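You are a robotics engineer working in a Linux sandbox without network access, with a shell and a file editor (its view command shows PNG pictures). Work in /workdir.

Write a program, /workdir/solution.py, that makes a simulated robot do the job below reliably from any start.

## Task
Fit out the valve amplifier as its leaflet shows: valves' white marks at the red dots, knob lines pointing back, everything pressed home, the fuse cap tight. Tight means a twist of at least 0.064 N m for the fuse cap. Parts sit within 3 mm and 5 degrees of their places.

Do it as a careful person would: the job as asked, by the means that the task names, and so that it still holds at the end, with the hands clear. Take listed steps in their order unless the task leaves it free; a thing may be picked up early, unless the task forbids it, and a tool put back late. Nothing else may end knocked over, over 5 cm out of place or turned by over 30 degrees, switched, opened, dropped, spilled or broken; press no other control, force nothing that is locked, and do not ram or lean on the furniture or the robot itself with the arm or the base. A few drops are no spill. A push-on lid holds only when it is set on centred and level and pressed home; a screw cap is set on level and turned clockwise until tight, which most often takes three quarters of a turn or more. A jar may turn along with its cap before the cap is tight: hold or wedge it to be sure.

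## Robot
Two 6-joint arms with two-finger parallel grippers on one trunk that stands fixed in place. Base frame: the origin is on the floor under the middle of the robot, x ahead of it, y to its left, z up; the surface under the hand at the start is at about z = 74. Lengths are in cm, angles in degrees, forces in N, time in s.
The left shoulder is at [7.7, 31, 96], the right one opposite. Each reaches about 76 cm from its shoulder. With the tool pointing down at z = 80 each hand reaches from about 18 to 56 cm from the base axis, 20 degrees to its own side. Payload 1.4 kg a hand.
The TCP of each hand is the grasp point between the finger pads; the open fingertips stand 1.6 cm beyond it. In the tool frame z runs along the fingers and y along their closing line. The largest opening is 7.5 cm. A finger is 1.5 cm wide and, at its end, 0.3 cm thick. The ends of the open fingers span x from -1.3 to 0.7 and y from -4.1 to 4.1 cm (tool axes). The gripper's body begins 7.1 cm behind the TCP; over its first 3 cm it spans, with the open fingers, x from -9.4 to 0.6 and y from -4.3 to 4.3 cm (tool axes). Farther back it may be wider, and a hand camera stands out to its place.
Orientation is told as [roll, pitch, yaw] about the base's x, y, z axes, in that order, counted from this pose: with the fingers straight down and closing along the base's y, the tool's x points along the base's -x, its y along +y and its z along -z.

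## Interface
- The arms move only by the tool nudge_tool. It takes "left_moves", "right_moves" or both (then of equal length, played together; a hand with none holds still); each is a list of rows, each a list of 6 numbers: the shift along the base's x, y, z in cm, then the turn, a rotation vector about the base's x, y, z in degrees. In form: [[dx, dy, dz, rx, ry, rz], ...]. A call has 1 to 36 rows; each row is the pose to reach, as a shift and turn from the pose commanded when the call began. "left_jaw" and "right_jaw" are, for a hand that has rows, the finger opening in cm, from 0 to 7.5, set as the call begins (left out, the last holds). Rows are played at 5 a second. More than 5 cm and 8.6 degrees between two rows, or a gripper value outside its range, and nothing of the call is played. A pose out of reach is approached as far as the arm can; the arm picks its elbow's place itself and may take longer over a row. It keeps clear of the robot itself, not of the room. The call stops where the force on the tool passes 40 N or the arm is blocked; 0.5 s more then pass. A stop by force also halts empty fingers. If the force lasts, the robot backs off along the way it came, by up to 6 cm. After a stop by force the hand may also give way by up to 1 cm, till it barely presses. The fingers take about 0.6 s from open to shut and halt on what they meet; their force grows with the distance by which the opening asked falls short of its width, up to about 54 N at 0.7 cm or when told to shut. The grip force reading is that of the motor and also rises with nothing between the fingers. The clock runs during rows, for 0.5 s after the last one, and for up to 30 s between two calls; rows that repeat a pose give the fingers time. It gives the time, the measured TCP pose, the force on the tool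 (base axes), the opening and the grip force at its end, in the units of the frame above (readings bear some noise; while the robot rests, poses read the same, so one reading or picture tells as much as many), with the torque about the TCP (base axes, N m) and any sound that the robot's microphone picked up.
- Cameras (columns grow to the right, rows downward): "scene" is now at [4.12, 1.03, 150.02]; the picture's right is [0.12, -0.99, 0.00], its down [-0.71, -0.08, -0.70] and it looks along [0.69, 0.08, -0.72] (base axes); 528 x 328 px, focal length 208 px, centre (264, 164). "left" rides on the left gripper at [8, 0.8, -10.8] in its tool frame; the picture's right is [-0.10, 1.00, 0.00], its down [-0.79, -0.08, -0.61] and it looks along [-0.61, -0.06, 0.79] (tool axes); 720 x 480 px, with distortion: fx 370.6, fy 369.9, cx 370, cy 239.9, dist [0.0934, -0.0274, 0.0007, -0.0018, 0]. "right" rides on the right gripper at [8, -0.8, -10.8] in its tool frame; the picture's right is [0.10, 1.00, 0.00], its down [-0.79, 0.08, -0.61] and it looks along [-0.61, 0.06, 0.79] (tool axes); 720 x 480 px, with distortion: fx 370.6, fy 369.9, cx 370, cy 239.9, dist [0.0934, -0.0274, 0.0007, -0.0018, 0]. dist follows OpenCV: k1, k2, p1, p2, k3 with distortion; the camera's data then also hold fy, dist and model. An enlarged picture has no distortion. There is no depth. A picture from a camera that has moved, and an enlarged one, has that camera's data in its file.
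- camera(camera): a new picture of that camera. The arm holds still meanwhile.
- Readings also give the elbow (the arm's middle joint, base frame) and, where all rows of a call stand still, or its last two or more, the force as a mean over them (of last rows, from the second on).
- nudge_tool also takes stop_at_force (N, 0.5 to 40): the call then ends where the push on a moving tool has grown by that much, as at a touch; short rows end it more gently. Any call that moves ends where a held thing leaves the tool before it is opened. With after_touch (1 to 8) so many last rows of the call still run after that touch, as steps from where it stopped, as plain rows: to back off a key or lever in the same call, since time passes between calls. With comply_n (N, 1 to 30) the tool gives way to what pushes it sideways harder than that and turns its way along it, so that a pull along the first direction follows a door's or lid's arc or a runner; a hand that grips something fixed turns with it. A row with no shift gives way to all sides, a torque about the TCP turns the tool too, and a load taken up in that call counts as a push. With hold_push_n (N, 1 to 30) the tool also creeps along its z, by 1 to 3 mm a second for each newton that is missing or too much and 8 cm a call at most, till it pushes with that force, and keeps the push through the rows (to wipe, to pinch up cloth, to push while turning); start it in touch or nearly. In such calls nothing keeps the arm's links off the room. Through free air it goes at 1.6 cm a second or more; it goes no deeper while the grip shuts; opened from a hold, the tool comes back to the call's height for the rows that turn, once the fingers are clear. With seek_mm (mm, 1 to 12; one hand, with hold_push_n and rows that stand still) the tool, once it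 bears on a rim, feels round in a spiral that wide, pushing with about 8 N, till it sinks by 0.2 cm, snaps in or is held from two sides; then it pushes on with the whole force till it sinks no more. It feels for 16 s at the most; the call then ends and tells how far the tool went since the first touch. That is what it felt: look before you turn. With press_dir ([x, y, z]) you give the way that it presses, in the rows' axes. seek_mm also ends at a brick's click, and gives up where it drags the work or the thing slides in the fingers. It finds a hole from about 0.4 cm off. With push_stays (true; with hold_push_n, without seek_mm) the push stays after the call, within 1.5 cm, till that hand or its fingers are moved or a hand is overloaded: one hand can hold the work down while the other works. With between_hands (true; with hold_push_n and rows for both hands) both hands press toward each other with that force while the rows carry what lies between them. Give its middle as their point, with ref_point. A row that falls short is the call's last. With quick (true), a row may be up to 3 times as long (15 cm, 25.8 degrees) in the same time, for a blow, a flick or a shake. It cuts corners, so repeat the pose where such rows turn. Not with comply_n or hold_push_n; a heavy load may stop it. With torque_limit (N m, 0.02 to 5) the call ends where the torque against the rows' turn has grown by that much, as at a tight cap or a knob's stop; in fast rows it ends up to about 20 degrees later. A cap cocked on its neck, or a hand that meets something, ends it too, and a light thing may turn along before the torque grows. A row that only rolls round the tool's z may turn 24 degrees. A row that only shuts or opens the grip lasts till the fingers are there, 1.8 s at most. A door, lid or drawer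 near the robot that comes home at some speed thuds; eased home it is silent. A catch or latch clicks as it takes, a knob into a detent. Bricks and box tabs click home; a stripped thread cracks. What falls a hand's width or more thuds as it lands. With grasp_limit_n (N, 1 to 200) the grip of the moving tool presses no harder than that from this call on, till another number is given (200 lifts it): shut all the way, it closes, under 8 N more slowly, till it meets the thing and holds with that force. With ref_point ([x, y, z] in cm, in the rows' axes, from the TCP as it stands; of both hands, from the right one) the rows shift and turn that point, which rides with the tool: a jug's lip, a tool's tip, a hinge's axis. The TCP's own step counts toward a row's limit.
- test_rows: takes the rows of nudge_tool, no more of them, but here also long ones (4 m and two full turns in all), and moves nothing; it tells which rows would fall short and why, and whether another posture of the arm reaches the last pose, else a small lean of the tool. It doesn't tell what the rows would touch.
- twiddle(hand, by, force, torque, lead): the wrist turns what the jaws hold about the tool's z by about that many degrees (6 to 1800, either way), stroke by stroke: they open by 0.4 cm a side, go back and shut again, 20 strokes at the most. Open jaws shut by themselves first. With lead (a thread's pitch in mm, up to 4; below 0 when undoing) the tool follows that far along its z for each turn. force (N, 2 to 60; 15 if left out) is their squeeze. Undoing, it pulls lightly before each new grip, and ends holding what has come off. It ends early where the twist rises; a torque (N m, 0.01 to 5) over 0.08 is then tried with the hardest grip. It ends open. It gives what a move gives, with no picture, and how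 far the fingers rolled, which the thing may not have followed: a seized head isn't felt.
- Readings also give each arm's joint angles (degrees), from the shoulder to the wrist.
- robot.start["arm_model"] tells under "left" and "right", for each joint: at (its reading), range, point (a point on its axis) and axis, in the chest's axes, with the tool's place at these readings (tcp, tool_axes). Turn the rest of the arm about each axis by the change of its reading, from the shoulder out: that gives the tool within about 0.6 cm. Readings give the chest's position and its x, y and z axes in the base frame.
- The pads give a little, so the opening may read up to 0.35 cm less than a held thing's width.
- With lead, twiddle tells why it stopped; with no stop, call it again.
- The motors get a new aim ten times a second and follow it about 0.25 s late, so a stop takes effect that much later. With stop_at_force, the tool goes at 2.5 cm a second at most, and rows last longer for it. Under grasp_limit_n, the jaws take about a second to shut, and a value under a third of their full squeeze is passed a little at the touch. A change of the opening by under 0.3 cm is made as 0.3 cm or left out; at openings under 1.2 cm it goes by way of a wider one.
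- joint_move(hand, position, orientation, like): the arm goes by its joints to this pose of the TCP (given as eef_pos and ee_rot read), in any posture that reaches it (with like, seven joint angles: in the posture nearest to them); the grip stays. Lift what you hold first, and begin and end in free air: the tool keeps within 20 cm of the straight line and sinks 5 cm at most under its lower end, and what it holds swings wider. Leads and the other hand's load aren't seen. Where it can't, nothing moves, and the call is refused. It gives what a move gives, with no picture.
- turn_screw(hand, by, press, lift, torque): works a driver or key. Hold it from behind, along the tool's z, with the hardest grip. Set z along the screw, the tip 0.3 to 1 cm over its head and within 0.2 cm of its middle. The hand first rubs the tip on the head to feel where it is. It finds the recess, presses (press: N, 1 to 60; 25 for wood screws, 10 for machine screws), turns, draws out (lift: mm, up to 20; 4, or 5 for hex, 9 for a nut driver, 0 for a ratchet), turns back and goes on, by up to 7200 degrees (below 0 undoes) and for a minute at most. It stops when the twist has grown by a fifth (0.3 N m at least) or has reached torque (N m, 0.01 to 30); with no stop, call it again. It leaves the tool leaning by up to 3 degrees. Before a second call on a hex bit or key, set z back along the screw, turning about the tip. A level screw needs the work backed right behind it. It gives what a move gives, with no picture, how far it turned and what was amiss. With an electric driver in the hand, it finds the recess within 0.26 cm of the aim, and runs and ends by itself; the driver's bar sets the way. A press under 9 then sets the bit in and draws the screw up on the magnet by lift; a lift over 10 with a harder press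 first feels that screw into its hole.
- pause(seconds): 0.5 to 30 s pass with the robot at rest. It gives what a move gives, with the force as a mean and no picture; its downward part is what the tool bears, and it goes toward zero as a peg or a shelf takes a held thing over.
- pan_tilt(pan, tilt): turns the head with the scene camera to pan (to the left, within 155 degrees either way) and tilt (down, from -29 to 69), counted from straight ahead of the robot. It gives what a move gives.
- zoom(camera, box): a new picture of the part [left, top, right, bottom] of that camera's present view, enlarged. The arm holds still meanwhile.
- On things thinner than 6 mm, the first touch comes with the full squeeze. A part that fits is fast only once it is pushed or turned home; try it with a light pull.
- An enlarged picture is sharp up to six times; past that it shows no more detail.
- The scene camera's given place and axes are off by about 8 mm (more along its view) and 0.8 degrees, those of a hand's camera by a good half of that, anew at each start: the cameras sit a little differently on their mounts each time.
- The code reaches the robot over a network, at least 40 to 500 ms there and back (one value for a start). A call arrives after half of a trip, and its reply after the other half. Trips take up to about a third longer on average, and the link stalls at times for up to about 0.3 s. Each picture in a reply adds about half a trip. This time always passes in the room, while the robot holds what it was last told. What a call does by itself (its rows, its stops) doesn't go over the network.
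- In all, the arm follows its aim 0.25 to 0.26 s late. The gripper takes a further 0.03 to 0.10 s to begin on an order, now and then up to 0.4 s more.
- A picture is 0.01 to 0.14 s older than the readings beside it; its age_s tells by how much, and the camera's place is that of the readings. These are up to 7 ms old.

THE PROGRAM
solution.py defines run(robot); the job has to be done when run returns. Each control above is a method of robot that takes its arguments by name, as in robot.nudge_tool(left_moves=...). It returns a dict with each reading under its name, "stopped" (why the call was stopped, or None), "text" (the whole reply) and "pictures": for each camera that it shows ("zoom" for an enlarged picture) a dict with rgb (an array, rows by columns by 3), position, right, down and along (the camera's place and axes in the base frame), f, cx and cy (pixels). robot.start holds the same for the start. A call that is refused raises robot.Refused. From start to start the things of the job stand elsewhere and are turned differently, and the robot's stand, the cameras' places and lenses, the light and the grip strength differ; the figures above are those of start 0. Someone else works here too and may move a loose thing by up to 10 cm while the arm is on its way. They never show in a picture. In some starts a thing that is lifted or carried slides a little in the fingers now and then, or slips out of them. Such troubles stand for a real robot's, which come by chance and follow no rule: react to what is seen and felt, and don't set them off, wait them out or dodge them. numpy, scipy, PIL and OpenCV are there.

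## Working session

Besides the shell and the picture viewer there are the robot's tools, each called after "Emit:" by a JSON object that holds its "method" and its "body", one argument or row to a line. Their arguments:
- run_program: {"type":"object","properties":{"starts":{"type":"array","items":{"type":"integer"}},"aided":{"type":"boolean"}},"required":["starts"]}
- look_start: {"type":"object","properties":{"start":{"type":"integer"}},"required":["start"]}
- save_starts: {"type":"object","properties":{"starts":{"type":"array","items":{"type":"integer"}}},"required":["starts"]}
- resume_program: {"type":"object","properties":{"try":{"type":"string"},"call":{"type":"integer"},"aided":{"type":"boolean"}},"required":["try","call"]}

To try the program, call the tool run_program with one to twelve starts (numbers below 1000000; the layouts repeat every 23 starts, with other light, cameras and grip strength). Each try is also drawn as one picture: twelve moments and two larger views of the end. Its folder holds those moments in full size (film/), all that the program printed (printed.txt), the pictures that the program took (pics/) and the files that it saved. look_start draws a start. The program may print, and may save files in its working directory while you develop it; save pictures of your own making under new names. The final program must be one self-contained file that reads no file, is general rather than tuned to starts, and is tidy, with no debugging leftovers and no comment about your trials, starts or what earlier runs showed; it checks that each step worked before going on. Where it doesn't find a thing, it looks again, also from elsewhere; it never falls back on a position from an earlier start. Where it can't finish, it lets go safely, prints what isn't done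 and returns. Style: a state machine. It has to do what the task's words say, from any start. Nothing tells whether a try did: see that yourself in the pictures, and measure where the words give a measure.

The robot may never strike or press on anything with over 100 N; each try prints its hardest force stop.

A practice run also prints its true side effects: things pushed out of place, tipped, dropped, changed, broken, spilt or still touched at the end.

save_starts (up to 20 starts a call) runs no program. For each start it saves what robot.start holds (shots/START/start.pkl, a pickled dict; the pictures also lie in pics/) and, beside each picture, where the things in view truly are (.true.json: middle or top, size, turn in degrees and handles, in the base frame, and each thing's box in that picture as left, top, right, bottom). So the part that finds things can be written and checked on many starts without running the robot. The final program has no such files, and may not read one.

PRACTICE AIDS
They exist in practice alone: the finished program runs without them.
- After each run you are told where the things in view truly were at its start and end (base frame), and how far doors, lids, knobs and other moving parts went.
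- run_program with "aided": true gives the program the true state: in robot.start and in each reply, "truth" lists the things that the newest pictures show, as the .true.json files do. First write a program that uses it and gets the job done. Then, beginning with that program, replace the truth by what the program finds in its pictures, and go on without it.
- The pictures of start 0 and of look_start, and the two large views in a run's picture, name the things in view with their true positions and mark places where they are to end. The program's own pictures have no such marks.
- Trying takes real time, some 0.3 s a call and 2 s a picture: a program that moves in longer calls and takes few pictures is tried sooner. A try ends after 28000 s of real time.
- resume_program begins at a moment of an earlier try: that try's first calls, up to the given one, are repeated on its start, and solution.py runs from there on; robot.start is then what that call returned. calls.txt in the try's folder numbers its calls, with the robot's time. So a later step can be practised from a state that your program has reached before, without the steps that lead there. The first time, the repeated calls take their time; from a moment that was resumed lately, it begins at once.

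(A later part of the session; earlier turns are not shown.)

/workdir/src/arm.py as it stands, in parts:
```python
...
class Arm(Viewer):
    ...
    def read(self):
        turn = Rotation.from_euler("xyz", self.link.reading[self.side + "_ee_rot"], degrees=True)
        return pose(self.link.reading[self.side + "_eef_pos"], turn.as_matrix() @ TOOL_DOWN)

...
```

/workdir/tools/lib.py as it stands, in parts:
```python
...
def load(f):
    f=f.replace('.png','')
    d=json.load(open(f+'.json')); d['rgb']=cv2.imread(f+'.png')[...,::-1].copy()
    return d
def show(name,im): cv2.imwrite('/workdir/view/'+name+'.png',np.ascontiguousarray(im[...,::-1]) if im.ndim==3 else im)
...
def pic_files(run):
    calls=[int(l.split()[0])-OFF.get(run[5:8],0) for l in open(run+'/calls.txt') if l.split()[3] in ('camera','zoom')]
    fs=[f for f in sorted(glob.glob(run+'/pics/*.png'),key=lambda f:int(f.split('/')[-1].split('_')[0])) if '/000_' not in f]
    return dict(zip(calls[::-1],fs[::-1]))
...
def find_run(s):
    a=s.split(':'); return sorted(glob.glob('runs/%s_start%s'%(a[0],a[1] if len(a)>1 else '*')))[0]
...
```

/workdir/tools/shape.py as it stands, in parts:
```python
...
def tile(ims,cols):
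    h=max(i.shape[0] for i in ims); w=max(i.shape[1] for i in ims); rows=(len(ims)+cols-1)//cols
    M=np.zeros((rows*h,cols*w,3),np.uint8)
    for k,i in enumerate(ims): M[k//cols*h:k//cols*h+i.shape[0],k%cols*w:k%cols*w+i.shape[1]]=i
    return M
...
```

View /workdir/runs/038_start80/film.png

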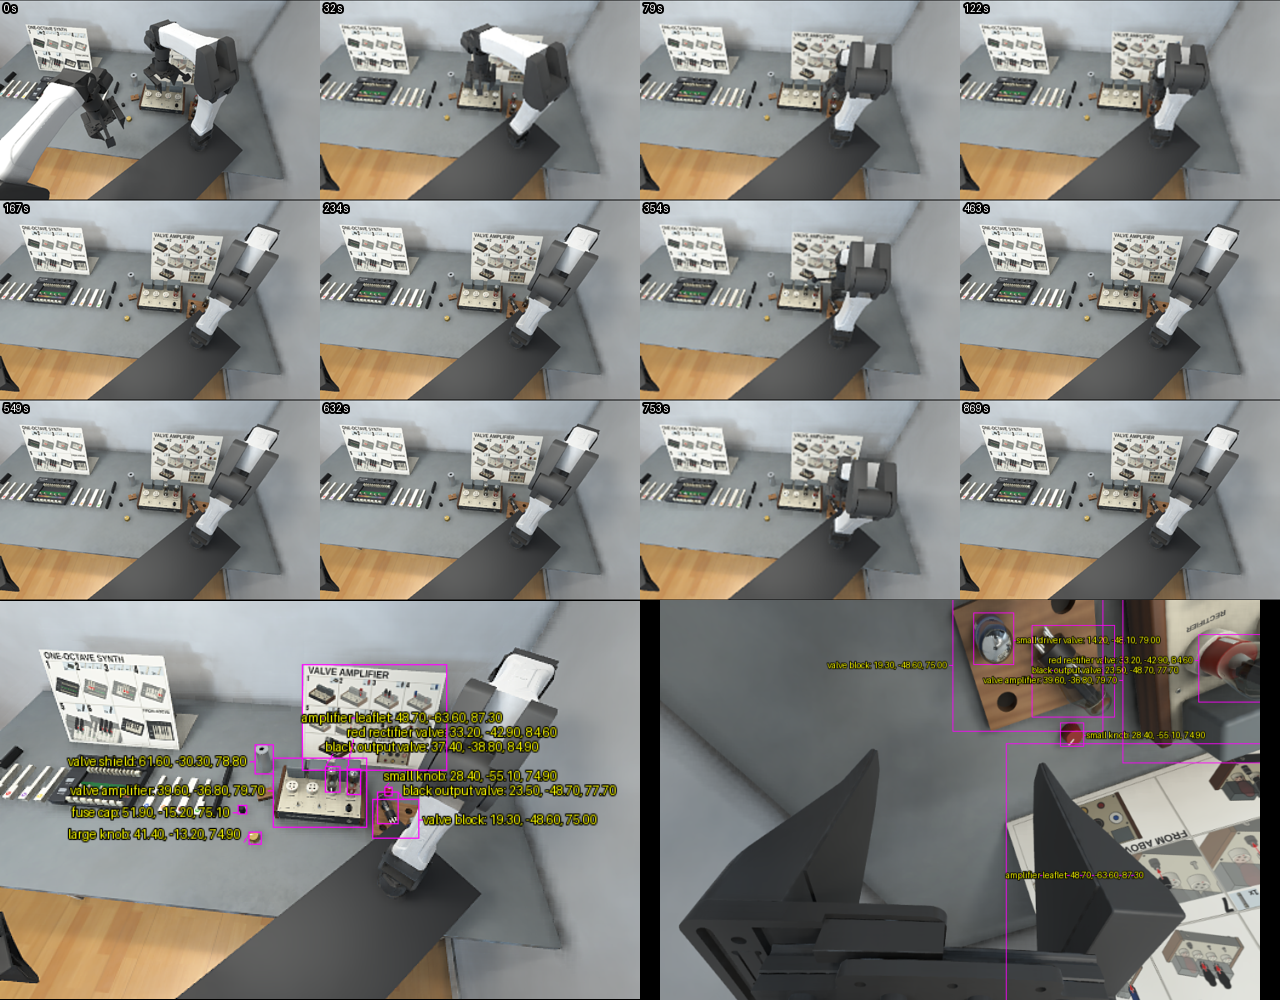

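```bash
cd /workdir && sed -n '81,166p;229,321p' runs/038_start80/log.txt | sed -e 's/ tr=\[[^]]*\]//; s/  */ /g; s/ like=0.00//; s/Fz.*o=//' | grep -v "joint0" | awk '!/measure/ || (c[$1]++ >= 0)' | cut -c1-120 | head -150
```

```text
[54] inspect rectifier t=68 cpu=14 
 #57 nudge9 t=73 p=[ 24.53 -47.72 86.34] 7.49/0.1 T(24.4, -49.2, 79.6)/-71/0 
 #58 outlook right eye=[ 24.08 -38.32 95.86]
 #59 measure rectifier guess=[ 14.71 -48.46] -> [ 14.41 -48.95] -55 s=0.39/378 m=0 0.2s
 #59 measure rectifier guess=[ 20.31 -43.93] -> [ 20.01 -44.25] -46 s=0.57/195 m=0 0.2s
 #59 measure rectifier guess=[ 24.84 -49.53] -> [ 24.53 -49.99] -72* s=0.66/375 m=-1 0.3s
 #59 measure output R guess=[ 14.71 -48.46] -> [ 14.39 -48.95] -57 s=0.42/386 m=0 0.2s
 #59 measure output R guess=[ 20.31 -43.93] -> [ 20.03 -44.12] -49 s=0.63/197 m=0 0.2s
 #59 measure output R guess=[ 24.84 -49.53] -> [ 24.54 -49.96] -71 s=0.62/385 m=1 0.3s
 #59 measure driver guess=[ 14.71 -48.46] -> [ 14.39 -48.9 ] -56 s=0.64/376 m=0 0.2s
 #59 measure driver guess=[ 20.31 -43.93] -> [ 19.94 -44.32] -49 s=0.43/218 m=0 0.2s
 #59 measure driver guess=[ 24.84 -49.53] -> [ 24.54 -49.97] -55 s=0.49/380 m=-1 0.2s
 #59 measure rectifier guess=[ 20.31 -43.93] -> [ 20.01 -44.25] -46 s=0.57/195 m=0 0.2s
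 #59 measure output R guess=[ 24.84 -49.53] -> [ 24.54 -49.96] -71 s=0.62/385 m=1 0.3s
 #59 measure driver guess=[ 14.71 -48.46] -> [ 14.4 -48.91] -56 s=0.66/366 m=0 0.2s
 #62 nudge8 t=82 p=[ 19.86 -44.27 86.58] 7.49/0.1 T(24.4, -49.2, 79.6)/-71/0 
 #63 sight amplifier 0.91/177 dtool=[ 0.11 0.09 0. 0.12 -0.22 0.02] 0.1s
 #63 outlook right eye=[ 14.76 -38.5 97.52]
 #64 measure rectifier guess=[ 14.71 -48.46] -> [ 14.67 -48.56] -45 s=0.45/317 m=0 0.2s
 #64 measure rectifier guess=[ 20.31 -43.93] -> [ 20.29 -44. ] -22 s=0.66/372 m=0 0.3s
 #64 measure rectifier guess=[ 24.84 -49.53] -> [ 24.85 -49.62] -51 s=0.52/377 m=-1 0.3s
 #64 measure output R guess=[ 14.71 -48.46] -> [ 14.67 -48.52] -51 s=0.43/286 m=0 0.2s
 #64 measure output R guess=[ 20.31 -43.93] -> [ 20.29 -44. ] -22* s=0.69/382 m=0 0.3s
 #64 measure output R guess=[ 24.84 -49.53] -> [ 24.85 -49.63] -51 s=0.53/386 m=1 0.3s
 #64 measure driver guess=[ 14.71 -48.46] -> [ 14.67 -48.51] -50 s=0.58/303 m=0 0.2s
 #64 measure driver guess=[ 20.31 -43.93] -> [ 20.28 -43.99] -52 s=0.47/379 m=-1 0.2s
 #64 measure driver guess=[ 24.84 -49.53] -> [ 24.84 -49.6 ] -51 s=0.41/380 m=-1 0.3s
 #64 measure rectifier guess=[ 20.31 -43.93] -> [ 20.29 -44. ] -22 s=0.66/372 m=0 0.3s
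 #64 measure output R guess=[ 24.84 -49.53] -> [ 24.85 -49.63] -53 s=0.55/350 m=1 0.3s
 #64 measure driver guess=[ 14.71 -48.46] -> [ 14.67 -48.51] -50 s=0.58/303 m=0 0.2s
 #67 nudge2 t=89 p=[ 19.94 -44.15 86.55] 7.49/0.0 T(24.4, -49.2, 79.6)/-71/0 
 #68 sight amplifier 0.90/177 dtool=[-0. 0.01 0.02 0.05 -0.01 0.02] 0.1s
 #68 outlook right eye=[ 14.74 -38.46 97.51]
 #69 measure rectifier guess=[ 14.71 -48.46] -> [ 14.68 -48.32] -52 s=0.44/305 m=0 0.3s
 #69 measure rectifier guess=[ 20.31 -43.93] -> [ 20.3 -44.01] -22 s=0.67/372 m=0 0.3s
 #69 measure rectifier guess=[ 24.84 -49.53] -> [ 24.86 -49.61] -54 s=0.55/378 m=-1 0.3s
 #69 measure output R guess=[ 14.71 -48.46] -> [ 14.7 -48.55] -53 s=0.42/302 m=0 0.2s
 #69 measure output R guess=[ 20.31 -43.93] -> [ 20.3 -44. ] -22* s=0.70/382 m=0 0.3s
 #69 measure output R guess=[ 24.84 -49.53] -> [ 24.87 -49.62] -54 s=0.53/387 m=1 0.3s
 #69 measure driver guess=[ 14.71 -48.46] -> [ 14.68 -48.56] -52 s=0.58/294 m=0 0.2s
 #69 measure driver guess=[ 20.31 -43.93] -> [ 20.29 -44. ] -55 s=0.50/376 m=-1 0.2s
 #69 measure driver guess=[ 24.84 -49.53] -> [ 24.85 -49.59] -54 s=0.40/382 m=-1 0.3s
 #69 measure rectifier guess=[ 20.31 -43.93] -> [ 20.3 -44.01] -22 s=0.67/372 m=0 0.3s
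 #69 measure output R guess=[ 24.84 -49.53] -> [ 24.86 -49.62] -49 s=0.57/341 m=1 0.3s
 #69 measure driver guess=[ 14.71 -48.46] -> [ 14.68 -48.56] -52 s=0.58/294 m=0 0.2s
 #72 nudge2 t=96 p=[ 19.86 -44.18 86.55] 7.49/0.1 T(24.4, -49.2, 79.6)/-71/0 
 #73 sight amplifier 0.91/185 dtool=[-0.03 -0.05 0.01 -0.07 -0.04 -0.18] 0.1s
 #73 outlook right eye=[ 14.21 -38.96 97.5 ]
 #74 measure rectifier guess=[ 14.71 -48.46] -> [ 14.72 -48.58] -47 s=0.42/338 m=0 0.2s
 #74 measure rectifier guess=[ 20.31 -43.93] -> [ 20.32 -44. ] -22 s=0.67/345 m=0 0.3s
 #74 measure rectifier guess=[ 24.84 -49.53] -> [ 24.9 -49.65] -55 s=0.56/378 m=-1 0.3s
 #74 measure output R guess=[ 14.71 -48.46] -> [ 14.72 -48.55] -50 s=0.42/344 m=0 0.2s
 #74 measure output R guess=[ 20.31 -43.93] -> [ 20.34 -44.01] -22* s=0.72/384 m=0 0.3s
 #74 measure output R guess=[ 24.84 -49.53] -> [ 24.91 -49.67] -55 s=0.55/387 m=1 0.3s
 #74 measure driver guess=[ 14.71 -48.46] -> [ 14.71 -48.54] -50 s=0.57/341 m=0 0.2s
 #74 measure driver guess=[ 20.31 -43.93] -> [ 20.32 -44. ] -53 s=0.47/376 m=-1 0.2s
 #74 measure driver guess=[ 24.84 -49.53] -> [ 24.89 -49.62] -55 s=0.44/382 m=-1 0.3s
 #74 measure rectifier guess=[ 20.31 -43.93] -> [ 20.32 -44. ] -22 s=0.67/345 m=0 0.3s
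 #74 measure output R guess=[ 24.84 -49.53] -> [ 24.91 -49.67] -55 s=0.55/381 m=0 0.3s
 #74 measure driver guess=[ 14.71 -48.46] -> [ 14.71 -48.54] -50 s=0.57/341 m=0 0.2s
 #77 nudge2 t=103 p=[ 19.79 -44.22 86.53] 7.49/0.0 T(24.4, -49.2, 79.6)/-71/0 
 #78 sight amplifier 0.88/191 dtool=[-0.01 -0.01 -0. 0.01 0. -0.03] 0.1s
 #78 outlook right eye=[ 13.72 -39.5 97.49]
 #79 measure rectifier guess=[ 14.71 -48.46] -> [ 14.69 -48.56] -49 s=0.43/373 m=-1 0.2s
 #79 measure rectifier guess=[ 20.31 -43.93] -> [ 20.31 -44. ] -53 s=0.65/324 m=-1 0.3s
 #79 measure rectifier guess=[ 24.84 -49.53] -> [ 24.89 -49.63] -71 s=0.58/379 m=-1 0.3s
 #79 measure output R guess=[ 14.71 -48.46] -> [ 14.68 -48.54] -49 s=0.44/372 m=-1 0.2s
 #79 measure output R guess=[ 20.31 -43.93] -> [ 20.32 -43.99] -53 s=0.64/364 m=1 0.3s
 #79 measure output R guess=[ 24.84 -49.53] -> [ 24.89 -49.62] -71* s=0.54/387 m=1 0.3s
 #79 measure driver guess=[ 14.71 -48.46] -> [ 14.68 -48.53] -49 s=0.55/368 m=1 0.2s
 #79 measure driver guess=[ 20.31 -43.93] -> [ 20.28 -43.99] -53 s=0.48/354 m=-1 0.2s
 #79 measure driver guess=[ 24.84 -49.53] -> [ 24.88 -49.59] -54 s=0.42/381 m=-1 0.3s
 #79 measure rectifier guess=[ 24.84 -49.53] -> [ 24.88 -49.62] -71* s=0.58/303 m=-1 0.3s
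 #79 measure output R guess=[ 20.31 -43.93] -> [ 20.32 -43.99] -53 s=0.64/364 m=1 0.3s
 #79 measure driver guess=[ 14.71 -48.46] -> [ 14.68 -48.53] -49 s=0.55/368 m=1 0.3s
[79] choose rectifier t=103 cpu=31 
[124] inspect output R t=167 cpu=37 
 #127 nudge7 t=172 p=[ 19.89 -44.17 86.71] 7.49/0.0 T(19.8, -43.6, 79.9)/-21/0 
 #128 sight amplifier 0.92/200 dtool=[ 0.02 -0.02 0.03 0.08 -0.12 -0.12] 0.1s
 #128 outlook right eye=[ 14.02 -39.29 97.71]
 #129 measure output R guess=[ 14.71 -48.46] -> [ 14.68 -48.56] -46 s=0.43/375 m=-1 0.3s
 #129 measure output R guess=[ 20.31 -43.93] -> [ 20.31 -44. ] -22* s=0.69/381 m=0 0.3s
 #129 measure output R guess=[ 24.84 -49.53] -> [ 23.85 -49.09] -42 s=0.21/389 m=1 0.3s
 #129 measure driver guess=[ 14.71 -48.46] -> [ 14.66 -48.54] -45 s=0.57/365 m=1 0.2s
 #129 measure driver guess=[ 20.31 -43.93] -> [ 20.27 -43.99] -56 s=0.47/359 m=-1 0.2s
 #129 measure driver guess=[ 24.84 -49.53] -> [ 24.15 -49.34] -46 s=0.18/380 m=-1 0.3s
 #129 measure output R guess=[ 24.84 -49.53] -> [ 23.85 -49.09] -42 s=0.21/389 m=1 0.3s
 #129 measure driver guess=[ 14.71 -48.46] -> [ 14.66 -48.54] -45 s=0.57/365 m=1 0.2s
 #132 nudge8 t=180 p=[ 22.66 -49.74 86.35] 7.49/0.0 T(18.8, -53.7, 79.9)/269/0 
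 #133 sight amplifier 0.92/169 dtool=[-0.09 -0.05 0.03 -0.17 0.25 0.04] 0.1s
 #133 outlook right eye=[ 13.21 -49.67 95.95]
 #134 measure output R guess=[ 14.71 -48.46] -> [ 14.71 -48.46] -51 s=0.00/0 m=0 0.0s
 #134 measure output R guess=[ 20.31 -43.93] -> [ 20.26 -43.94] -57 s=0.66/368 m=1 0.3s
 #134 measure output R guess=[ 24.84 -49.53] -> [ 25.06 -49.8 ] -49 s=0.20/385 m=1 0.2s
 #134 measure driver guess=[ 14.71 -48.46] -> [ 14.71 -48.46] -51 s=0.00/0 m=0 0.0s
 #134 measure driver guess=[ 20.31 -43.93] -> [ 20.24 -43.96] -57 s=0.52/358 m=-1 0.2s
 #134 measure driver guess=[ 24.84 -49.53] -> [ 25. -49.84] -52 s=0.23/380 m=-1 0.2s
 #134 measure output R guess=[ 20.31 -43.93] -> [ 20.26 -43.94] -57 s=0.66/368 m=1 0.3s
 #134 measure driver guess=[ 14.71 -48.46] -> [ 14.71 -48.46] -51 s=0.00/0 m=0 0.0s
 #137 nudge9 t=187 p=[ 19.96 -44.25 86.4 ] 7.49/0.1 T(19.8, -43.6, 79.9)/-21/0 
 #138 sight amplifier 0.92/180 dtool=[ 0.07 0.02 0.01 0.14 -0.22 -0.07] 0.1s
 #138 outlook right eye=[ 14.49 -38.85 97.34]
 #139 measure output R guess=[ 14.71 -48.46] -> [ 14.66 -48.55] -50 s=0.43/339 m=0 0.2s
 #139 measure output R guess=[ 20.31 -43.93] -> [ 20.29 -43.99] -21* s=0.65/381 m=0 0.3s
 #139 measure output R guess=[ 24.84 -49.53] -> [ 23.93 -48.11] -58 s=0.24/387 m=1 0.3s
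 #139 measure driver guess=[ 14.71 -48.46] -> [ 14.67 -48.53] -50 s=0.58/330 m=0 0.2s
 #139 measure driver guess=[ 20.31 -43.93] -> [ 20.28 -43.99] -46 s=0.49/376 m=-1 0.2s
 #139 measure driver guess=[ 24.84 -49.53] -> [ 24.16 -49.73] -40 s=0.22/381 m=-1 0.3s
 #139 measure output R guess=[ 24.84 -49.53] -> [ 23.93 -48.11] -58 s=0.24/387 m=1 0.3s
 #139 measure driver guess=[ 14.71 -48.46] -> [ 14.67 -48.53] -50 s=0.58/330 m=0 0.2s
 #142 nudge14 t=196 p=[ 21.75 -51.19 86.18] 7.49/0.1 T(18.8, -53.7, 79.9)/269/0 
 #143 sight amplifier 0.83/56 dtool=[-0.04 -0.14 -0.03 -0.4 0.18 0.19] 0.0s
 #143 outlook right eye=[ 11.35 -54.79 93.88]
 #144 measure output R guess=[ 14.71 -48.46] -> [ 15.33 -48.55] -51 s=0.28/108 m=0 0.2s
 #144 measure output R guess=[ 20.31 -43.93] -> [ 20.31 -43.96] -55 s=0.65/365 m=1 0.2s
 #144 measure output R guess=[ 24.84 -49.53] -> [ 24.9 -50. ] -55 s=0.24/365 m=1 0.2s
 #144 measure driver guess=[ 14.71 -48.46] -> [ 14.75 -48.52] -51 s=0.91/60 m=0 0.0s
 #144 measure driver guess=[ 20.31 -43.93] -> [ 20.31 -43.97] -57 s=0.51/347 m=-1 0.2s
 #144 measure driver guess=[ 24.84 -49.53] -> [ 24.72 -50.06] -52 s=0.27/371 m=-1 0.2s
 #144 measure output R guess=[ 20.31 -43.93] -> [ 20.31 -43.96] -55 s=0.65/365 m=1 0.2s
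 #144 measure driver guess=[ 14.71 -48.46] -> [ 14.75 -48.52] -51 s=0.91/60 m=0 0.0s
 #147 nudge11 t=203 p=[ 19.87 -44.27 86.6 ] 7.49/0.1 T(19.8, -43.6, 79.9)/-21/0 
 #148 sight amplifier 0.91/203 dtool=[ 0.04 0.02 0.02 0.11 -0.14 -0.12] 0.1s
 #148 outlook right eye=[ 13.49 -39.86 97.51]
 #149 measure output R guess=[ 14.71 -48.46] -> [ 14.64 -48.58] -50 s=0.44/374 m=-1 0.2s
 #149 measure output R guess=[ 20.31 -43.93] -> [ 20.34 -44. ] -54 s=0.63/354 m=0 0.2s
 #149 measure output R guess=[ 24.84 -49.53] -> [ 24.18 -48.55] -51 s=0.24/386 m=1 0.3s
 #149 measure driver guess=[ 14.71 -48.46] -> [ 14.62 -48.55] -50 s=0.61/379 m=1 0.2s
 #149 measure driver guess=[ 20.31 -43.93] -> [ 20.26 -43.98] -52 s=0.48/307 m=0 0.2s
 #149 measure driver guess=[ 24.84 -49.53] -> [ 24.09 -48.45] -58 s=0.26/381 m=-1 0.3s
 #149 measure output R guess=[ 24.84 -49.53] -> [ 24.18 -48.55] -51 s=0.24/386 m=1 0.3s
 #149 measure driver guess=[ 14.71 -48.46] -> [ 14.62 -48.55] -50 s=0.61/379 m=1 0.2s
 #152 nudge18 t=212 p=[ 25.58 -47.18 86.7 ] 7.49/0.0 T(21.7, -43.7, 80.1)/-22/25 
 #153 outlook right eye=[ 32.36 -40.71 96.26]
 #154 measure output R guess=[ 14.71 -48.46] -> [ 13.76 -48.61] -51 s=0.46/132 m=1 0.3s
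 #154 measure output R guess=[ 20.31 -43.93] -> [ 19.91 -45.4 ] -51 s=0.35/322 m=1 0.2s
 #154 measure output R guess=[ 24.84 -49.53] -> [ 24.85 -49.46] -49 s=0.19/386 m=1 0.3s
 #154 measure driver guess=[ 14.71 -48.46] -> [ 13.96 -48.53] -51 s=0.57/127 m=-1 0.3s
 #154 measure driver guess=[ 20.31 -43.93] -> [ 19.92 -45.42] -52 s=0.39/319 m=-1 0.2s
 #154 measure driver guess=[ 24.84 -49.53] -> [ 24.83 -49.48] -49 s=0.22/381 m=-1 0.2s
 #154 measure output R guess=[ 20.31 -43.93] -> [ 19.91 -45.4 ] -51 s=0.35/322 m=1 0.2s
 #154 measure driver guess=[ 14.71 -48.46] -> [ 13.95 -48.53] -51 s=0.57/126 m=-1 0.2s
 #157 nudge17 t=221 p=[ 19.78 -44.22 86.47] 7.49/0.1 T(23.5, -48.7, 77.7)/144/86 
 #158 sight amplifier 0.93/187 dtool=[-0.01 0.05 -0.01 0.11 0.07 0.16] 0.1s
 #158 outlook right eye=[ 13.96 -39.25 97.47]
 #159 measure output R guess=[ 14.71 -48.46] -> [ 14.66 -48.53] -46 s=0.41/365 m=-1 0.2s
 #159 measure output R guess=[ 20.31 -43.93] -> [ 20.01 -45.18] -39 s=0.24/381 m=1 0.2s
 #159 measure output R guess=[ 24.84 -49.53] -> [ 24.64 -49.89] -48 s=0.32/387 m=1 0.3s
 #159 measure driver guess=[ 14.71 -48.46] -> [ 14.65 -48.52] -46 s=0.58/354 m=1 0.2s
 #159 measure driver guess=[ 20.31 -43.93] -> [ 20.06 -45.23] -38 s=0.20/378 m=-1 0.2s
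```

```bash
cd /workdir && python3 - <<'E'
exec(open('/workdir/tools/lib.py').read())
run=find_run('038:80'); F=pic_files(run)
ims=[cv2.resize(load(F[n])['rgb'],(600,400)) for n in (59,64,79,129,134,149)]
show('a',tile(ims,3))
E
sed -n '6,80p' runs/038_start80/log.txt | grep -v joint0 | sed -e 's/ tr=\[[^]]*\]//; s/  */ /g; s/ like=0.00//; s/Fz.*o=//' | cut -c1-120
```

```text
[9] survey None t=11 cpu=2 
 #12 outlook scene eye=[ 0.67 -4.81 149.27]
 #13 measure amplifier guess=[ 40. -37.14] -> [ 40. -37.13] -45 s=0.95/379 like=0.89 m=1 0.0s
 #14 measure valve block guess=[ 23.09 -46.02] -> [ 24.29 -48.52] -56 s=0.41/57 like=0.13 m=1 0.3s
 #15 measure valve block guess=[ 27.42 -50.41] -> [ 27.96 -46.79] -40 s=0.30/77 m=1 0.3s
 #16 measure valve block guess=[ 24.95 -47.9 ] -> [ 25.07 -50.74] -11 s=0.26/72 like=0.39 m=1 0.3s
 #17 measure valve block guess=[ 23.7 -47.9] -> [ 22.39 -48.01] -77 s=0.32/102 like=0.29 m=1 0.3s
 #18 measure valve block guess=[ 19.33 -49.74] -> [ 19.78 -48.99] -51 s=0.74/88 like=0.46 m=1 0.3s
 #19 measure rectifier guess=[ 14.71 -48.46] -> [ 14.44 -48.62] -51 s=0.18/170 m=0 0.2s
 #19 measure rectifier guess=[ 20.31 -43.93] -> [ 20.31 -43.99] -18 s=0.67/292 m=0 0.2s
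 #19 measure rectifier guess=[ 19.24 -54.06] -> [ 19.24 -54.14] -92 s=0.67/382 m=-1 0.2s
 #19 measure rectifier guess=[ 24.84 -49.53] -> [ 24.85 -49.61] -72 s=0.70/381 m=1 0.2s
 #19 measure output R guess=[ 14.71 -48.46] -> [ 14.37 -48.43] -51 s=0.22/185 m=0 0.2s
 #19 measure output R guess=[ 20.31 -43.93] -> [ 20.31 -44.01] -51 s=0.68/374 m=1 0.2s
 #19 measure output R guess=[ 19.24 -54.06] -> [ 19.25 -54.17] -92* s=0.73/392 m=1 0.2s
 #19 measure output R guess=[ 24.84 -49.53] -> [ 24.84 -49.61] -72 s=0.68/391 m=-1 0.2s
 #19 measure output L guess=[ 14.71 -48.46] -> [ 14.37 -48.43] -51 s=0.22/185 m=0 0.2s
 #19 measure output L guess=[ 20.31 -43.93] -> [ 20.31 -44.01] -51 s=0.68/374 m=1 0.2s
 #19 measure output L guess=[ 19.24 -54.06] -> [ 19.25 -54.17] -92* s=0.73/392 m=1 0.2s
 #19 measure output L guess=[ 24.84 -49.53] -> [ 24.84 -49.61] -72 s=0.68/391 m=-1 0.2s
 #19 measure driver guess=[ 14.71 -48.46] -> [ 14.7 -48.5] -51 s=0.30/187 m=0 0.2s
 #19 measure driver guess=[ 20.31 -43.93] -> [ 20.3 -44. ] -51 s=0.51/365 m=-1 0.2s
 #19 measure driver guess=[ 19.24 -54.06] -> [ 19.25 -54.16] -92 s=0.63/385 m=-1 0.2s
 #19 measure driver guess=[ 24.84 -49.53] -> [ 24.83 -49.59] -72 s=0.57/385 m=-1 0.2s
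 #19 measure rectifier guess=[ 24.84 -49.53] -> [ 24.84 -49.61] -55 s=0.69/320 m=1 0.2s
 #19 measure output R guess=[ 20.31 -43.93] -> [ 20.31 -44.01] -51 s=0.68/374 m=1 0.2s
 #19 measure output L guess=[ 19.24 -54.06] -> [ 19.25 -54.17] -92* s=0.73/392 m=1 0.2s
 #19 measure driver guess=[ 14.71 -48.46] -> [ 14.7 -48.5] -51 s=0.30/187 m=0 0.2s
 #20 measure fuse block guess=[ 52.65 -23.97] -> [ 52.84 -24.45] -22 s=0.99/156 like=0.90 m=1 0.3s
 #21 measure fuse guess=[ 52.84 -24.45] -> [ 52.85 -24.43] -22 s=0.66/133 m=1 0.1s
 #21 measure fuse guess=[ 52.84 -24.45] -> [ 52.85 -24.43] -22 s=0.66/133 m=1 0.1s
 #22 measure shield guess=[ 62.24 -30.91] -> [ 62.14 -30.93] -45 s=0.88/213 like=1.00 m=1 0.0s
 #23 measure fuse cap guess=[ 51.94 -15.78] -> [ 52.47 -15.79] -45 s=0.97/107 like=1.00 m=1 0.1s
 #24 measure large knob guess=[ 41.55 -13.81] -> [ 42.06 -13.66] 31* s=0.91/285 like=1.00 m=1 0.2s
[24] search None t=14 cpu=10 
 #27 nudge11 t=32 p=[ 31.43 -29.95 98.81] 7.49/0.1 
 #28 sight amplifier 0.93/373 dtool=[ 0.29 -0.19 0.1 1.4 1.1 0.56] 0.1s
 #29 nudge5 t=35 p=[ 34.68 -32.28 87.99] 7.49/0.0 
 #30 sight amplifier 0.93/361 dtool=[-0.08 -0.04 -0.06 -0.13 0.14 0. ] 0.1s
 #31 nudge8 t=38 p=[ 21.45 -45.26 91.88] 7.49/0.1 
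 #32 sight amplifier 0.92/277 dtool=[-0.01 0.32 0.05 0.21 -0.53 0.24] 0.5s
 #32 outlook right eye=[ 15.68 -39.75 102.84]
 #33 measure small knob guess=[ 29.21 -56.38] -> [ 28.82 -55.52] -98* s=0.63/169 like=0.24 m=1 0.2s
[33] search None t=38 cpu=11 
 #36 nudge10 t=44 p=[ 44.91 -40.52 91.32] 7.49/0.0 
 #37 outlook right eye=[ 37.95 -34.16 100.81]
[37] search None t=44 cpu=12 
 #40 nudge13 t=50 p=[ 12.96 -45.02 92.07] 7.49/0.0 
 #41 sight amplifier 0.83/127 dtool=[-0.01 -0.05 0.06 -0.13 -0.03 0.1 ] 0.1s
 #41 outlook right eye=[ 5.28 -45.36 103.09]
[41] search None t=50 cpu=12 
 #44 nudge17 t=57 p=[ 47.86 -20.81 91.5 ] 7.49/0.1 
 #45 sight amplifier 0.91/194 dtool=[-0.03 -0.07 -0.15 -0.38 0.07 -0.04] 0.1s
 #45 outlook right eye=[ 40.87 -14.4 100.78]
[45] search None t=57 cpu=13 
 #48 nudge11 t=62 p=[ 20.47 -27.13 92.08] 7.49/0.1 
 #49 outlook right eye=[ 17.72 -24.76 104.96]
[49] search None t=62 cpu=13 
 #52 nudge10 t=68 p=[ 36.42 -48.42 91.4 ] 7.49/0.1 
 #53 outlook right eye=[ 29.5 -42.01 100.9 ]
 #54 measure small knob guess=[ 28.57 -56.16] -> [ 28.82 -55.76] -98* s=0.84/180 like=0.81 m=1 0.2s
[54] search None t=68 cpu=14 
[54] choose None t=68 cpu=14 
```

View /workdir/view/a.png

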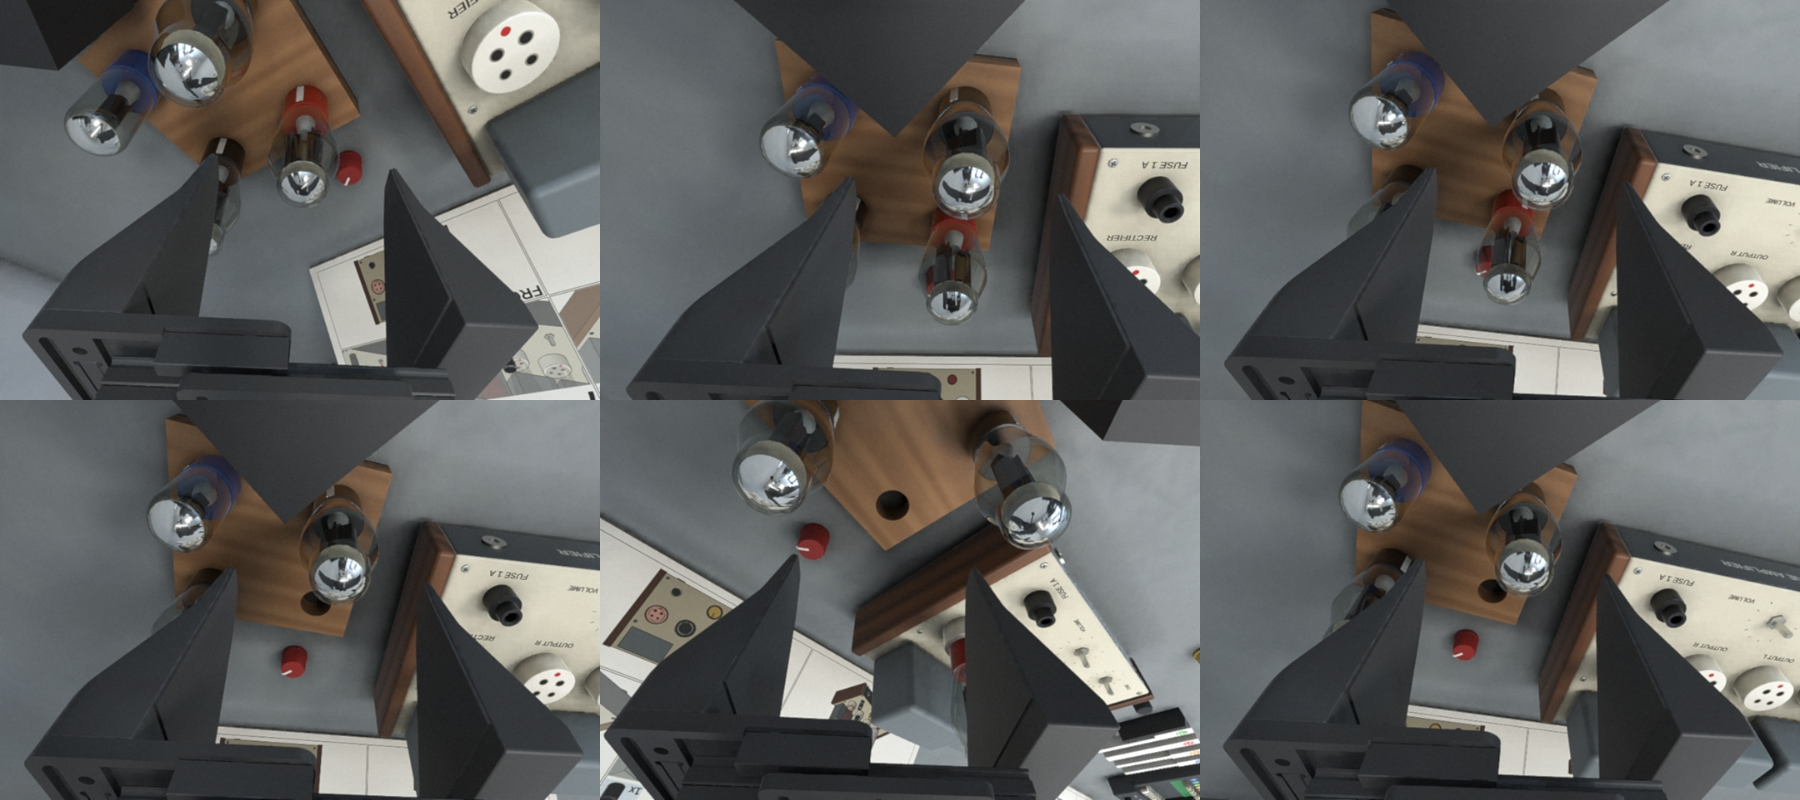

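```bash
cd /workdir && awk '/^\[213\]/,/^\[353\]/' runs/038_start79/log.txt | grep -v "joint0\|measure\|outlook" | sed -e 's/  */ /g; s/dtool=\[[^]]*\]//; s/Mz=[^ ]* //; s/ t=[0-9]* / /' | cut -c1-190 | awk 'NR<62 || NR>128'
```

```text
[213] approach driver cpu=39 ('left', 35, -50, -50, 2.3, None)
 #214 nudge24 p=[57.01 19.96 88.61] tr=[-0.04 0.27 0.38 -0.77 0.47 0.2 ] Fz=-0 o=4.22/0.0 T(60.9, 22.0, 79.0)/79/0 
 #215 sight driver 0.59/365  at=[61.61 22.22 76. ] 81 d=[-0.07 -0.17 -0. 4.48] T(60.9, 22.0, 79.0)/79/0 0.3s
[215] reach driver cpu=39 
 #216 nudge8 p=[59.84 21.19 83.75] tr=[-0.2 0.56 -0.09 -0.43 0.26 0.28] Fz=-0 o=4.22/0.1 T(60.9, 22.0, 79.0)/79/0 
 #217 sight driver 0.63/363  at=[61.62 22.34 76. ] 79 d=[ 0. 0.12 0. -2.16] T(60.9, 22.0, 79.0)/79/0 0.3s
 #218 nudge12 p=[61.75 22.29 81.17] tr=[-0.2 0.91 -0.16 -0.1 -0.26 -0.32] Fz=0 o=4.22/0.1 T(60.9, 22.0, 79.0)/79/0 
 #219 nudge1 p=[61.56 22.36 80.99] tr=[-0.12 0.62 -0.18 0.15 -0.17 -0.26] Fz=-1 o=4.22/0.1 T(60.9, 22.0, 79.0)/79/0 
 #220 sight driver 0.62/361  at=[61.54 22.34 76. ] 80 d=[-0.08 0.01 0. 1.24] T(60.9, 22.0, 79.0)/79/0 0.2s
[220] grasp driver cpu=40 
 #221 nudge8 p=[61.58 22.35 80.89] tr=[-0.16 0.46 0.01 0.06 -0.22 -0.23] Fz=0 o=2.7/37.2 T(60.9, 22.0, 79.0)/79/0 
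[221] lift driver cpu=40 
 #222 nudge9 off=[ 4.71 -38.22 -2.93 0.55 0.26 35.82] tr=[-0.09 -1.17 -0.36 0.13 -0.05 -0.18] Fz=-2 o=2.7/37.0 T(60.7, 22.0, 80.9)/79/1 
 #223 nudge4 off=[ 4.63 -38.24 -0.42 0.7 0.18 35.72] tr=[ 0.12 -1.2 -0.48 0.16 0.3 -0.15] Fz=-2 o=2.7/37.7 T(60.8, 22.0, 83.4)/79/1 
[223] carry driver cpu=40 
 #224 nudge19 off=[ 0.04 0.14 4.74 0.13 -0.02 0.29] tr=[ 0.17 0.27 0.5 -0.73 -0.17 -0.06] Fz=1 o=2.67/37.0 T(30.2, 45.9, 88.5)/44/0 
 #225 sight amplifier 0.79/184  off=[ 0.04 0.27 4.65 -0.06 -0. 0.63] 0.1s
 #225 slid driver 0.60/344  dheld=[0. 0. 0. 0. 0. 0.] off=[ 0.04 0.27 4.65 -0.06 -0. 0.63] 0.9s
 #226 held driver 0.74/289  dheld=[-0.01 -0. 0.04 -1.03 -0.66 1.13] off=[ 0.03 0.27 4.69 -1.08 -0.67 1.76] 0.3s
[226] align driver cpu=42 
 #227 nudge5 off=[ 0.1 0.03 1.96 0.18 0.73 -0.11] tr=[ 0.17 0.19 0.33 -0.53 0.23 -0.12] Fz=1 o=2.67/38.1 T(30.5, 45.8, 85.8)/42/2 
 #228 nudge1 off=[ 0.24 -0.04 1.99 0.2 0.41 -0.35] tr=[ 0.02 0.12 0.31 -0.58 -0.24 0.05] Fz=1 o=2.67/37.3 T(30.6, 45.8, 85.8)/42/2 
 #229 sight amplifier 0.80/221  off=[ 0.21 -0.05 1.97 0.09 0.51 -0.28] 0.1s
 #229 slid driver 0.57/341  dheld=[0. 0. 0. 0. 0. 0.] off=[ 0.21 -0.05 1.97 0.09 0.51 -0.28] 0.9s
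 #230 held driver 0.80/290  dheld=[ 0.01 0.01 0.02 -0.06 -0.65 -0.84] off=[ 0.22 -0.04 1.99 0.03 -0.14 -1.11] 0.1s
[230] insert driver cpu=43 
 #231 nudge7 off=[ 0.09 -0.03 1.24 0.06 1.01 -0.95] tr=[ 0.07 1.29 0.22 0.11 -0.17 -0.12] Fz=5 o=2.67/37.1 T(30.6, 45.8, 85.1)/42/3 
 #232 nudge6 off=[ 0.1 -0.01 1.23 -0.2 1.59 -0.52] tr=[ 0.29 2.36 0.72 -0.37 0.07 -0.43] Fz=10 o=2.67/36.9 T(30.6, 45.8, 85.1)/43/3 
 #233 nudge10 off=[ 0.16 -0.07 1.08 -0.73 3.12 0.48] tr=[ 0.54 2.97 1.93 -1.22 0.39 -1.33] Fz=15 o=2.67/37.7 T(30.7, 45.9, 85.0)/44/5 
 #234 height 1.07 read 1.08 at 5.0 N T(30.7, 45.9, 85.0)/44/5
[234] press driver cpu=43 
 #235 nudge3 off=[-0.39 0.17 0.54 -0.32 4.65 1.26] tr=[ 0.1 4.18 4.55 6.74 5.08 -1.25] Fz=18 o=2.67/37.0 T(30.7, 45.9, 84.8)/44/5 
 #236 nudge6 off=[ 0.17 0.05 0.94 -0.82 3.32 1.48] tr=[ 0.11 0.59 0.06 0.84 0.3 -0.26] Fz=1 o=2.67/36.8 T(30.7, 45.9, 84.8)/44/5 
 #237 nudge2 off=[ 0.2 0.09 0.96 -0.83 3.32 1.58] tr=[ 0.09 -0.01 0.06 -0.05 -0. -0.01] Fz=-1 o=2.67/37.0 T(30.7, 45.9, 84.8)/44/5 
 #238 nudge4 off=[-0.77 0.47 -0.01 0.01 5.4 2.14] tr=[ 0.09 5.13 5. 8.65 6.15 -1.15] Fz=24 o=2.7/36.9 T(30.5, 45.9, 84.5)/45/4 
 #239 nudge7 off=[ 0.02 0.18 0.64 -0.42 3.61 1.85] tr=[-0.23 0.78 0.48 0.61 0.26 -0.05] Fz=4 o=2.67/37.4 T(30.5, 45.9, 84.5)/45/4 
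 #240 nudge2 off=[ 0.04 0.15 0.66 -0.49 3.54 1.74] tr=[-0.01 0.02 0. 0.02 0.09 0.07] Fz=2 o=2.67/36.9 T(30.5, 45.9, 84.5)/45/4 
 #241 nudge5 off=[-0.82 0.4 -0.12 0.47 5.37 2.16] tr=[-0.26 6.43 6.38 10.01 7.02 -1.47] Fz=31 o=2.67/37.2 T(30.5, 45.9, 84.5)/45/3 
 #242 nudge8 off=[ 0.02 0.19 0.57 -0.04 3.51 1.86] tr=[-0.02 0.82 0.53 0.53 0.39 0.15] Fz=3 o=2.67/37.6 T(30.5, 45.9, 84.5)/45/4 
 #243 nudge2 off=[ 0.05 0.2 0.6 -0.06 3.38 1.91] tr=[ 0.03 0.09 -0.05 0.09 -0.01 -0.02] Fz=1 o=2.67/37.6 T(30.5, 45.9, 84.5)/45/4 
 #244 nudge5 off=[-0.84 0.4 -0.13 0.59 5.38 2.21] tr=[-0.13 6.4 6.54 9.95 6.98 -1.26] Fz=30 o=2.67/37.6 T(30.5, 45.9, 84.4)/45/3 
 #245 nudge8 off=[0.01 0.23 0.58 0.07 3.39 2.06] tr=[0.06 0.95 0.41 0.67 0.36 0.09] Fz=3 o=2.67/37.9 T(30.5, 45.9, 84.4)/45/3 
 #246 nudge2 off=[0.04 0.2 0.61 0. 3.32 1.96] tr=[ 0.01 0.02 0.03 -0.01 0.1 0.08] Fz=-1 o=2.67/37.2 T(30.5, 45.9, 84.4)/45/3 
 #247 sight amplifier 0.83/217  off=[-0.03 0.07 0.56 -0.12 3.4 1.72] 0.1s
 #247 slid driver 0.60/328  dheld=[0. 0. 0. 0. 0. 0.] off=[-0.03 0.07 0.56 -0.12 3.4 1.72] 1.0s
 #248 held driver 0.82/275  dheld=[ 0.05 -0.09 0.07 -2.08 -1.05 -1.61] off=[ 0.03 -0.01 0.62 -2.23 2.32 0.17] 0.1s
TROUBLE press driver Trouble('it does not go home')
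[248] recover driver cpu=44 
 #251 nudge10 off=[-0.12 -0.12 4.44 -2.25 2.31 0.1 ] tr=[-0.26 -0.5 -0.57 0.34 -0.31 -0. ] Fz=-2 o=2.67/37.4 T(30.5, 45.8, 88.2)/45/3 
[251] survey driver cpu=44 
 #252 nudge16 off=[-12.53 19.33 14.02 2.94 31.47 82.45] tr=[-0.32 0.48 -0.89 0.51 0.2 0.34] Fz=-1 o=2.67/36.8 T(8.2, 51.8, 97.0)/124/31 
 #253 pan_t0 off=[-12.53 19.34 14.03 2.94 31.47 82.45] tr=[-0.31 0.46 -0.85 0.48 0.2 0.34] Fz=-2 o=2.67/37.1 T(8.2, 51.8, 97.0)/124/31 
[256] carry driver cpu=45 
 #257 nudge16 off=[0.04 0.31 4.39 0.47 0.51 0.67] tr=[ 0.27 -0.51 0.5 -0.49 -0.52 -0.22] Fz=0 o=2.67/36.6 T(30.3, 46.1, 88.2)/46/2 
 #258 sight amplifier 0.78/214  off=[0.06 0.42 4.39 0.53 0.57 0.92] 0.1s
 #258 slid driver 0.60/338  dheld=[0. 0. 0. 0. 0. 0.] off=[0.06 0.42 4.39 0.53 0.57 0.92] 1.1s
 #259 held driver 0.80/285  dheld=[ 0.03 -0.03 -0.02 -0.08 -0.01 1. ] off=[0.09 0.39 4.37 0.46 0.55 1.92] 0.1s
[259] align driver cpu=46 
 #260 nudge4 off=[ 0.12 -0.03 1.96 0.12 0.61 -0.02] tr=[ 0.13 0.29 0.18 -0.29 -0.36 -0.28] Fz=1 o=2.67/37.5 T(30.6, 45.8, 85.8)/44/2 
 #261 nudge1 off=[ 0.12 0.01 1.95 0.19 0.67 -0.02] tr=[ 0.14 0.16 0.22 -0.61 -0.33 -0.16] Fz=0 o=2.67/37.4 T(30.6, 45.8, 85.8)/44/2 
 #262 nudge1 off=[ 0.22 -0.05 1.93 -0.04 0.34 -0.18] tr=[ 0.18 0.19 -0.04 -0.38 -0.24 0.01] Fz=-1 o=2.67/37.7 T(30.7, 45.8, 85.7)/43/2 
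 #322 nudge2 off=[ 0.1 -0.17 0.78 0.25 2.73 -0.55] tr=[-0.07 0.1 -0.08 0.12 -0.02 -0.02] Fz=1 o=2.67/36.5 T(30.7, 45.8, 84.6)/45/4 
 #323 nudge5 off=[-0.78 0.1 0.03 0.77 4.68 -0.23] tr=[ 0.08 6.48 6.58 10.6 5.64 -0.58] Fz=30 o=2.67/36.9 T(30.7, 45.8, 84.5)/45/4 
 #324 nudge9 off=[ 0.09 -0.12 0.68 0.24 2.6 -0.4 ] tr=[0. 0.91 0.27 0.97 0.3 0.06] Fz=3 o=2.67/36.5 T(30.7, 45.8, 84.5)/45/4 
 #325 nudge2 off=[ 0.11 -0.14 0.7 0.18 2.52 -0.5 ] tr=[ 0.02 0.03 -0. 0.02 0.1 0.1 ] Fz=-0 o=2.67/36.2 T(30.7, 45.8, 84.5)/45/4 
 #326 nudge5 off=[-0.77 0.06 -0.04 0.7 4.61 -0.24] tr=[-0.06 6.33 6.79 10.68 5.66 -0.64] Fz=32 o=2.67/36.6 T(30.7, 45.8, 84.5)/45/4 
 #327 nudge9 off=[ 0.06 -0.12 0.66 0.19 2.65 -0.55] tr=[0.09 0.93 0.42 0.59 0.4 0.29] Fz=4 o=2.67/36.2 T(30.7, 45.8, 84.5)/45/4 
 #328 nudge2 off=[ 0.07 -0.14 0.69 0.25 2.6 -0.5 ] tr=[-0.09 0.07 -0. 0.02 -0.12 -0.11] Fz=-0 o=2.67/36.5 T(30.7, 45.8, 84.5)/45/4 
 #329 sight amplifier 0.80/221  off=[ 0.09 -0.14 0.67 0.21 2.54 -0.49] 0.1s
 #329 slid driver 0.67/332  dheld=[0. 0. 0. 0. 0. 0.] off=[ 0.09 -0.14 0.67 0.21 2.54 -0.49] 0.9s
 #330 held driver 0.86/277  dheld=[-0.07 0.07 0.02 -0.47 -0.16 0.01] off=[ 0.02 -0.07 0.69 -0.27 2.38 -0.46] 0.1s
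TROUBLE press driver Trouble('it does not go home')
[330] recover driver cpu=53 
 #333 nudge10 off=[-0.23 -0.09 4.36 -0.43 2.51 -0.45] tr=[-0.07 -0.44 -0.81 0.39 0. 0.11] Fz=-3 o=2.67/36.8 T(30.5, 45.6, 88.1)/45/4 
[333] set_aside driver cpu=53 
 #334 nudge20 off=[ 4.99 -38.53 0.43 -0.72 0.13 35.55] tr=[ 0.2 0.68 0.67 -0.59 0.47 0.32] Fz=2 o=2.67/36.4 T(61.4, 22.2, 84.2)/81/2 
 #335 slid driver 0.60/341  dheld=[0. 0. 0. 0. 0. 0.] off=[ 4.99 -38.53 0.43 -0.72 0.13 35.55] 1.0s
 #336 held driver 0.86/287  dheld=[ 0.05 -0.06 -0.06 0.28 -0.22 0.09] off=[ 5.06 -38.55 0.37 -0.38 0.01 35.64] 0.1s
 #337 nudge6 off=[ 5.04 -38.82 -3.15 0.05 -0.09 35.9 ] tr=[ 0.09 1.05 -0.59 0.26 0.13 0.09] Fz=-0 o=2.67/36.2 T(61.6, 22.1, 80.7)/81/2 
 #338 nudge1 off=[ 5.18 -38.98 -3.36 -0.04 -0.28 35.6 ] tr=[ 0.05 0.29 0.05 -0.09 0.3 0.03] Fz=2 o=2.67/36.1 T(61.8, 22.1, 80.4)/81/2 
 #339 nudge1 off=[ 5.16 -38.88 -3.38 0.08 -0.23 35.65] tr=[ 0.09 0.33 -0.16 0.37 0.54 0.33] Fz=0 o=2.67/36.4 T(61.7, 22.1, 80.4)/81/2 
 #340 nudge11 off=[ 5.22 -38.75 -3.51 0.37 -0.6 36.01] tr=[ 0.01 2.8 -0.04 0.13 -0.14 0.02] Fz=8 o=2.67/36.3 T(61.7, 22.1, 80.4)/81/2 
 #341 nudge3 off=[ 5.2 -38.8 -3.39 0.25 -0.65 35.96] tr=[-0.05 0.19 -0.14 0.07 -0.01 0. ] Fz=0 o=2.67/36.8 T(61.7, 22.1, 80.4)/81/2 
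 #342 nudge2 off=[ 5.18 -38.81 -3.39 0.25 -0.65 35.96] tr=[-0.02 -0.02 0.04 -0.03 -0.01 -0.02] Fz=-0 o=2.67/36.1 T(61.7, 22.1, 80.4)/81/2 
 #343 nudge4 off=[ 5.19 -38.82 -3.39 0.25 -0.65 35.96] tr=[-0.02 -0.06 0.12 -0.07 -0.01 -0.02] Fz=-0 o=3.67/0.1 T(61.0, 22.0, 80.3)/74/8 
 #344 nudge7 p=[62.13 22.4 87.31] tr=[-0.04 0.37 -0.11 -0.04 -0.01 0.02] Fz=-1 o=3.67/0.2 T(59.5, -1.0, 75.5)/186/91 
[344] survey driver cpu=55 
 #345 nudge25 p=[ 9.01 54.24 99.06] tr=[-0.42 -0.45 0.31 0.34 -0.3 -0.47] Fz=-1 o=3.67/0.0 T(59.5, -19.7, 75.5)/202/91 
 #346 pan_t0 p=[ 9. 54.24 99.06] tr=[-0.46 -0.45 0.31 0.34 -0.4 -0.51] Fz=0 o=3.67/0.1 T(59.5, -19.7, 75.5)/202/91 
[349] search driver cpu=56 
[349] choose driver cpu=56 
[351] approach driver cpu=56 ('left', 40, -50, -50, 2.8, None)
 #352 nudge24 p=[56.92 19.34 87.98] tr=[-0.02 0.32 0.02 -0.72 0.35 -0.06] Fz=-0 o=4.17/0.1 T(59.5, -19.7, 75.5)/202/91 
 #353 sight driver 0.16/364  at=[62.07 22.3 76. ] 81 d=[0. 0. 0. 0.] T(59.5, -19.7, 75.5)/202/91 0.3s
TROUBLE approach driver Trouble('it is not where it was')
[353] recover driver cpu=57 
```

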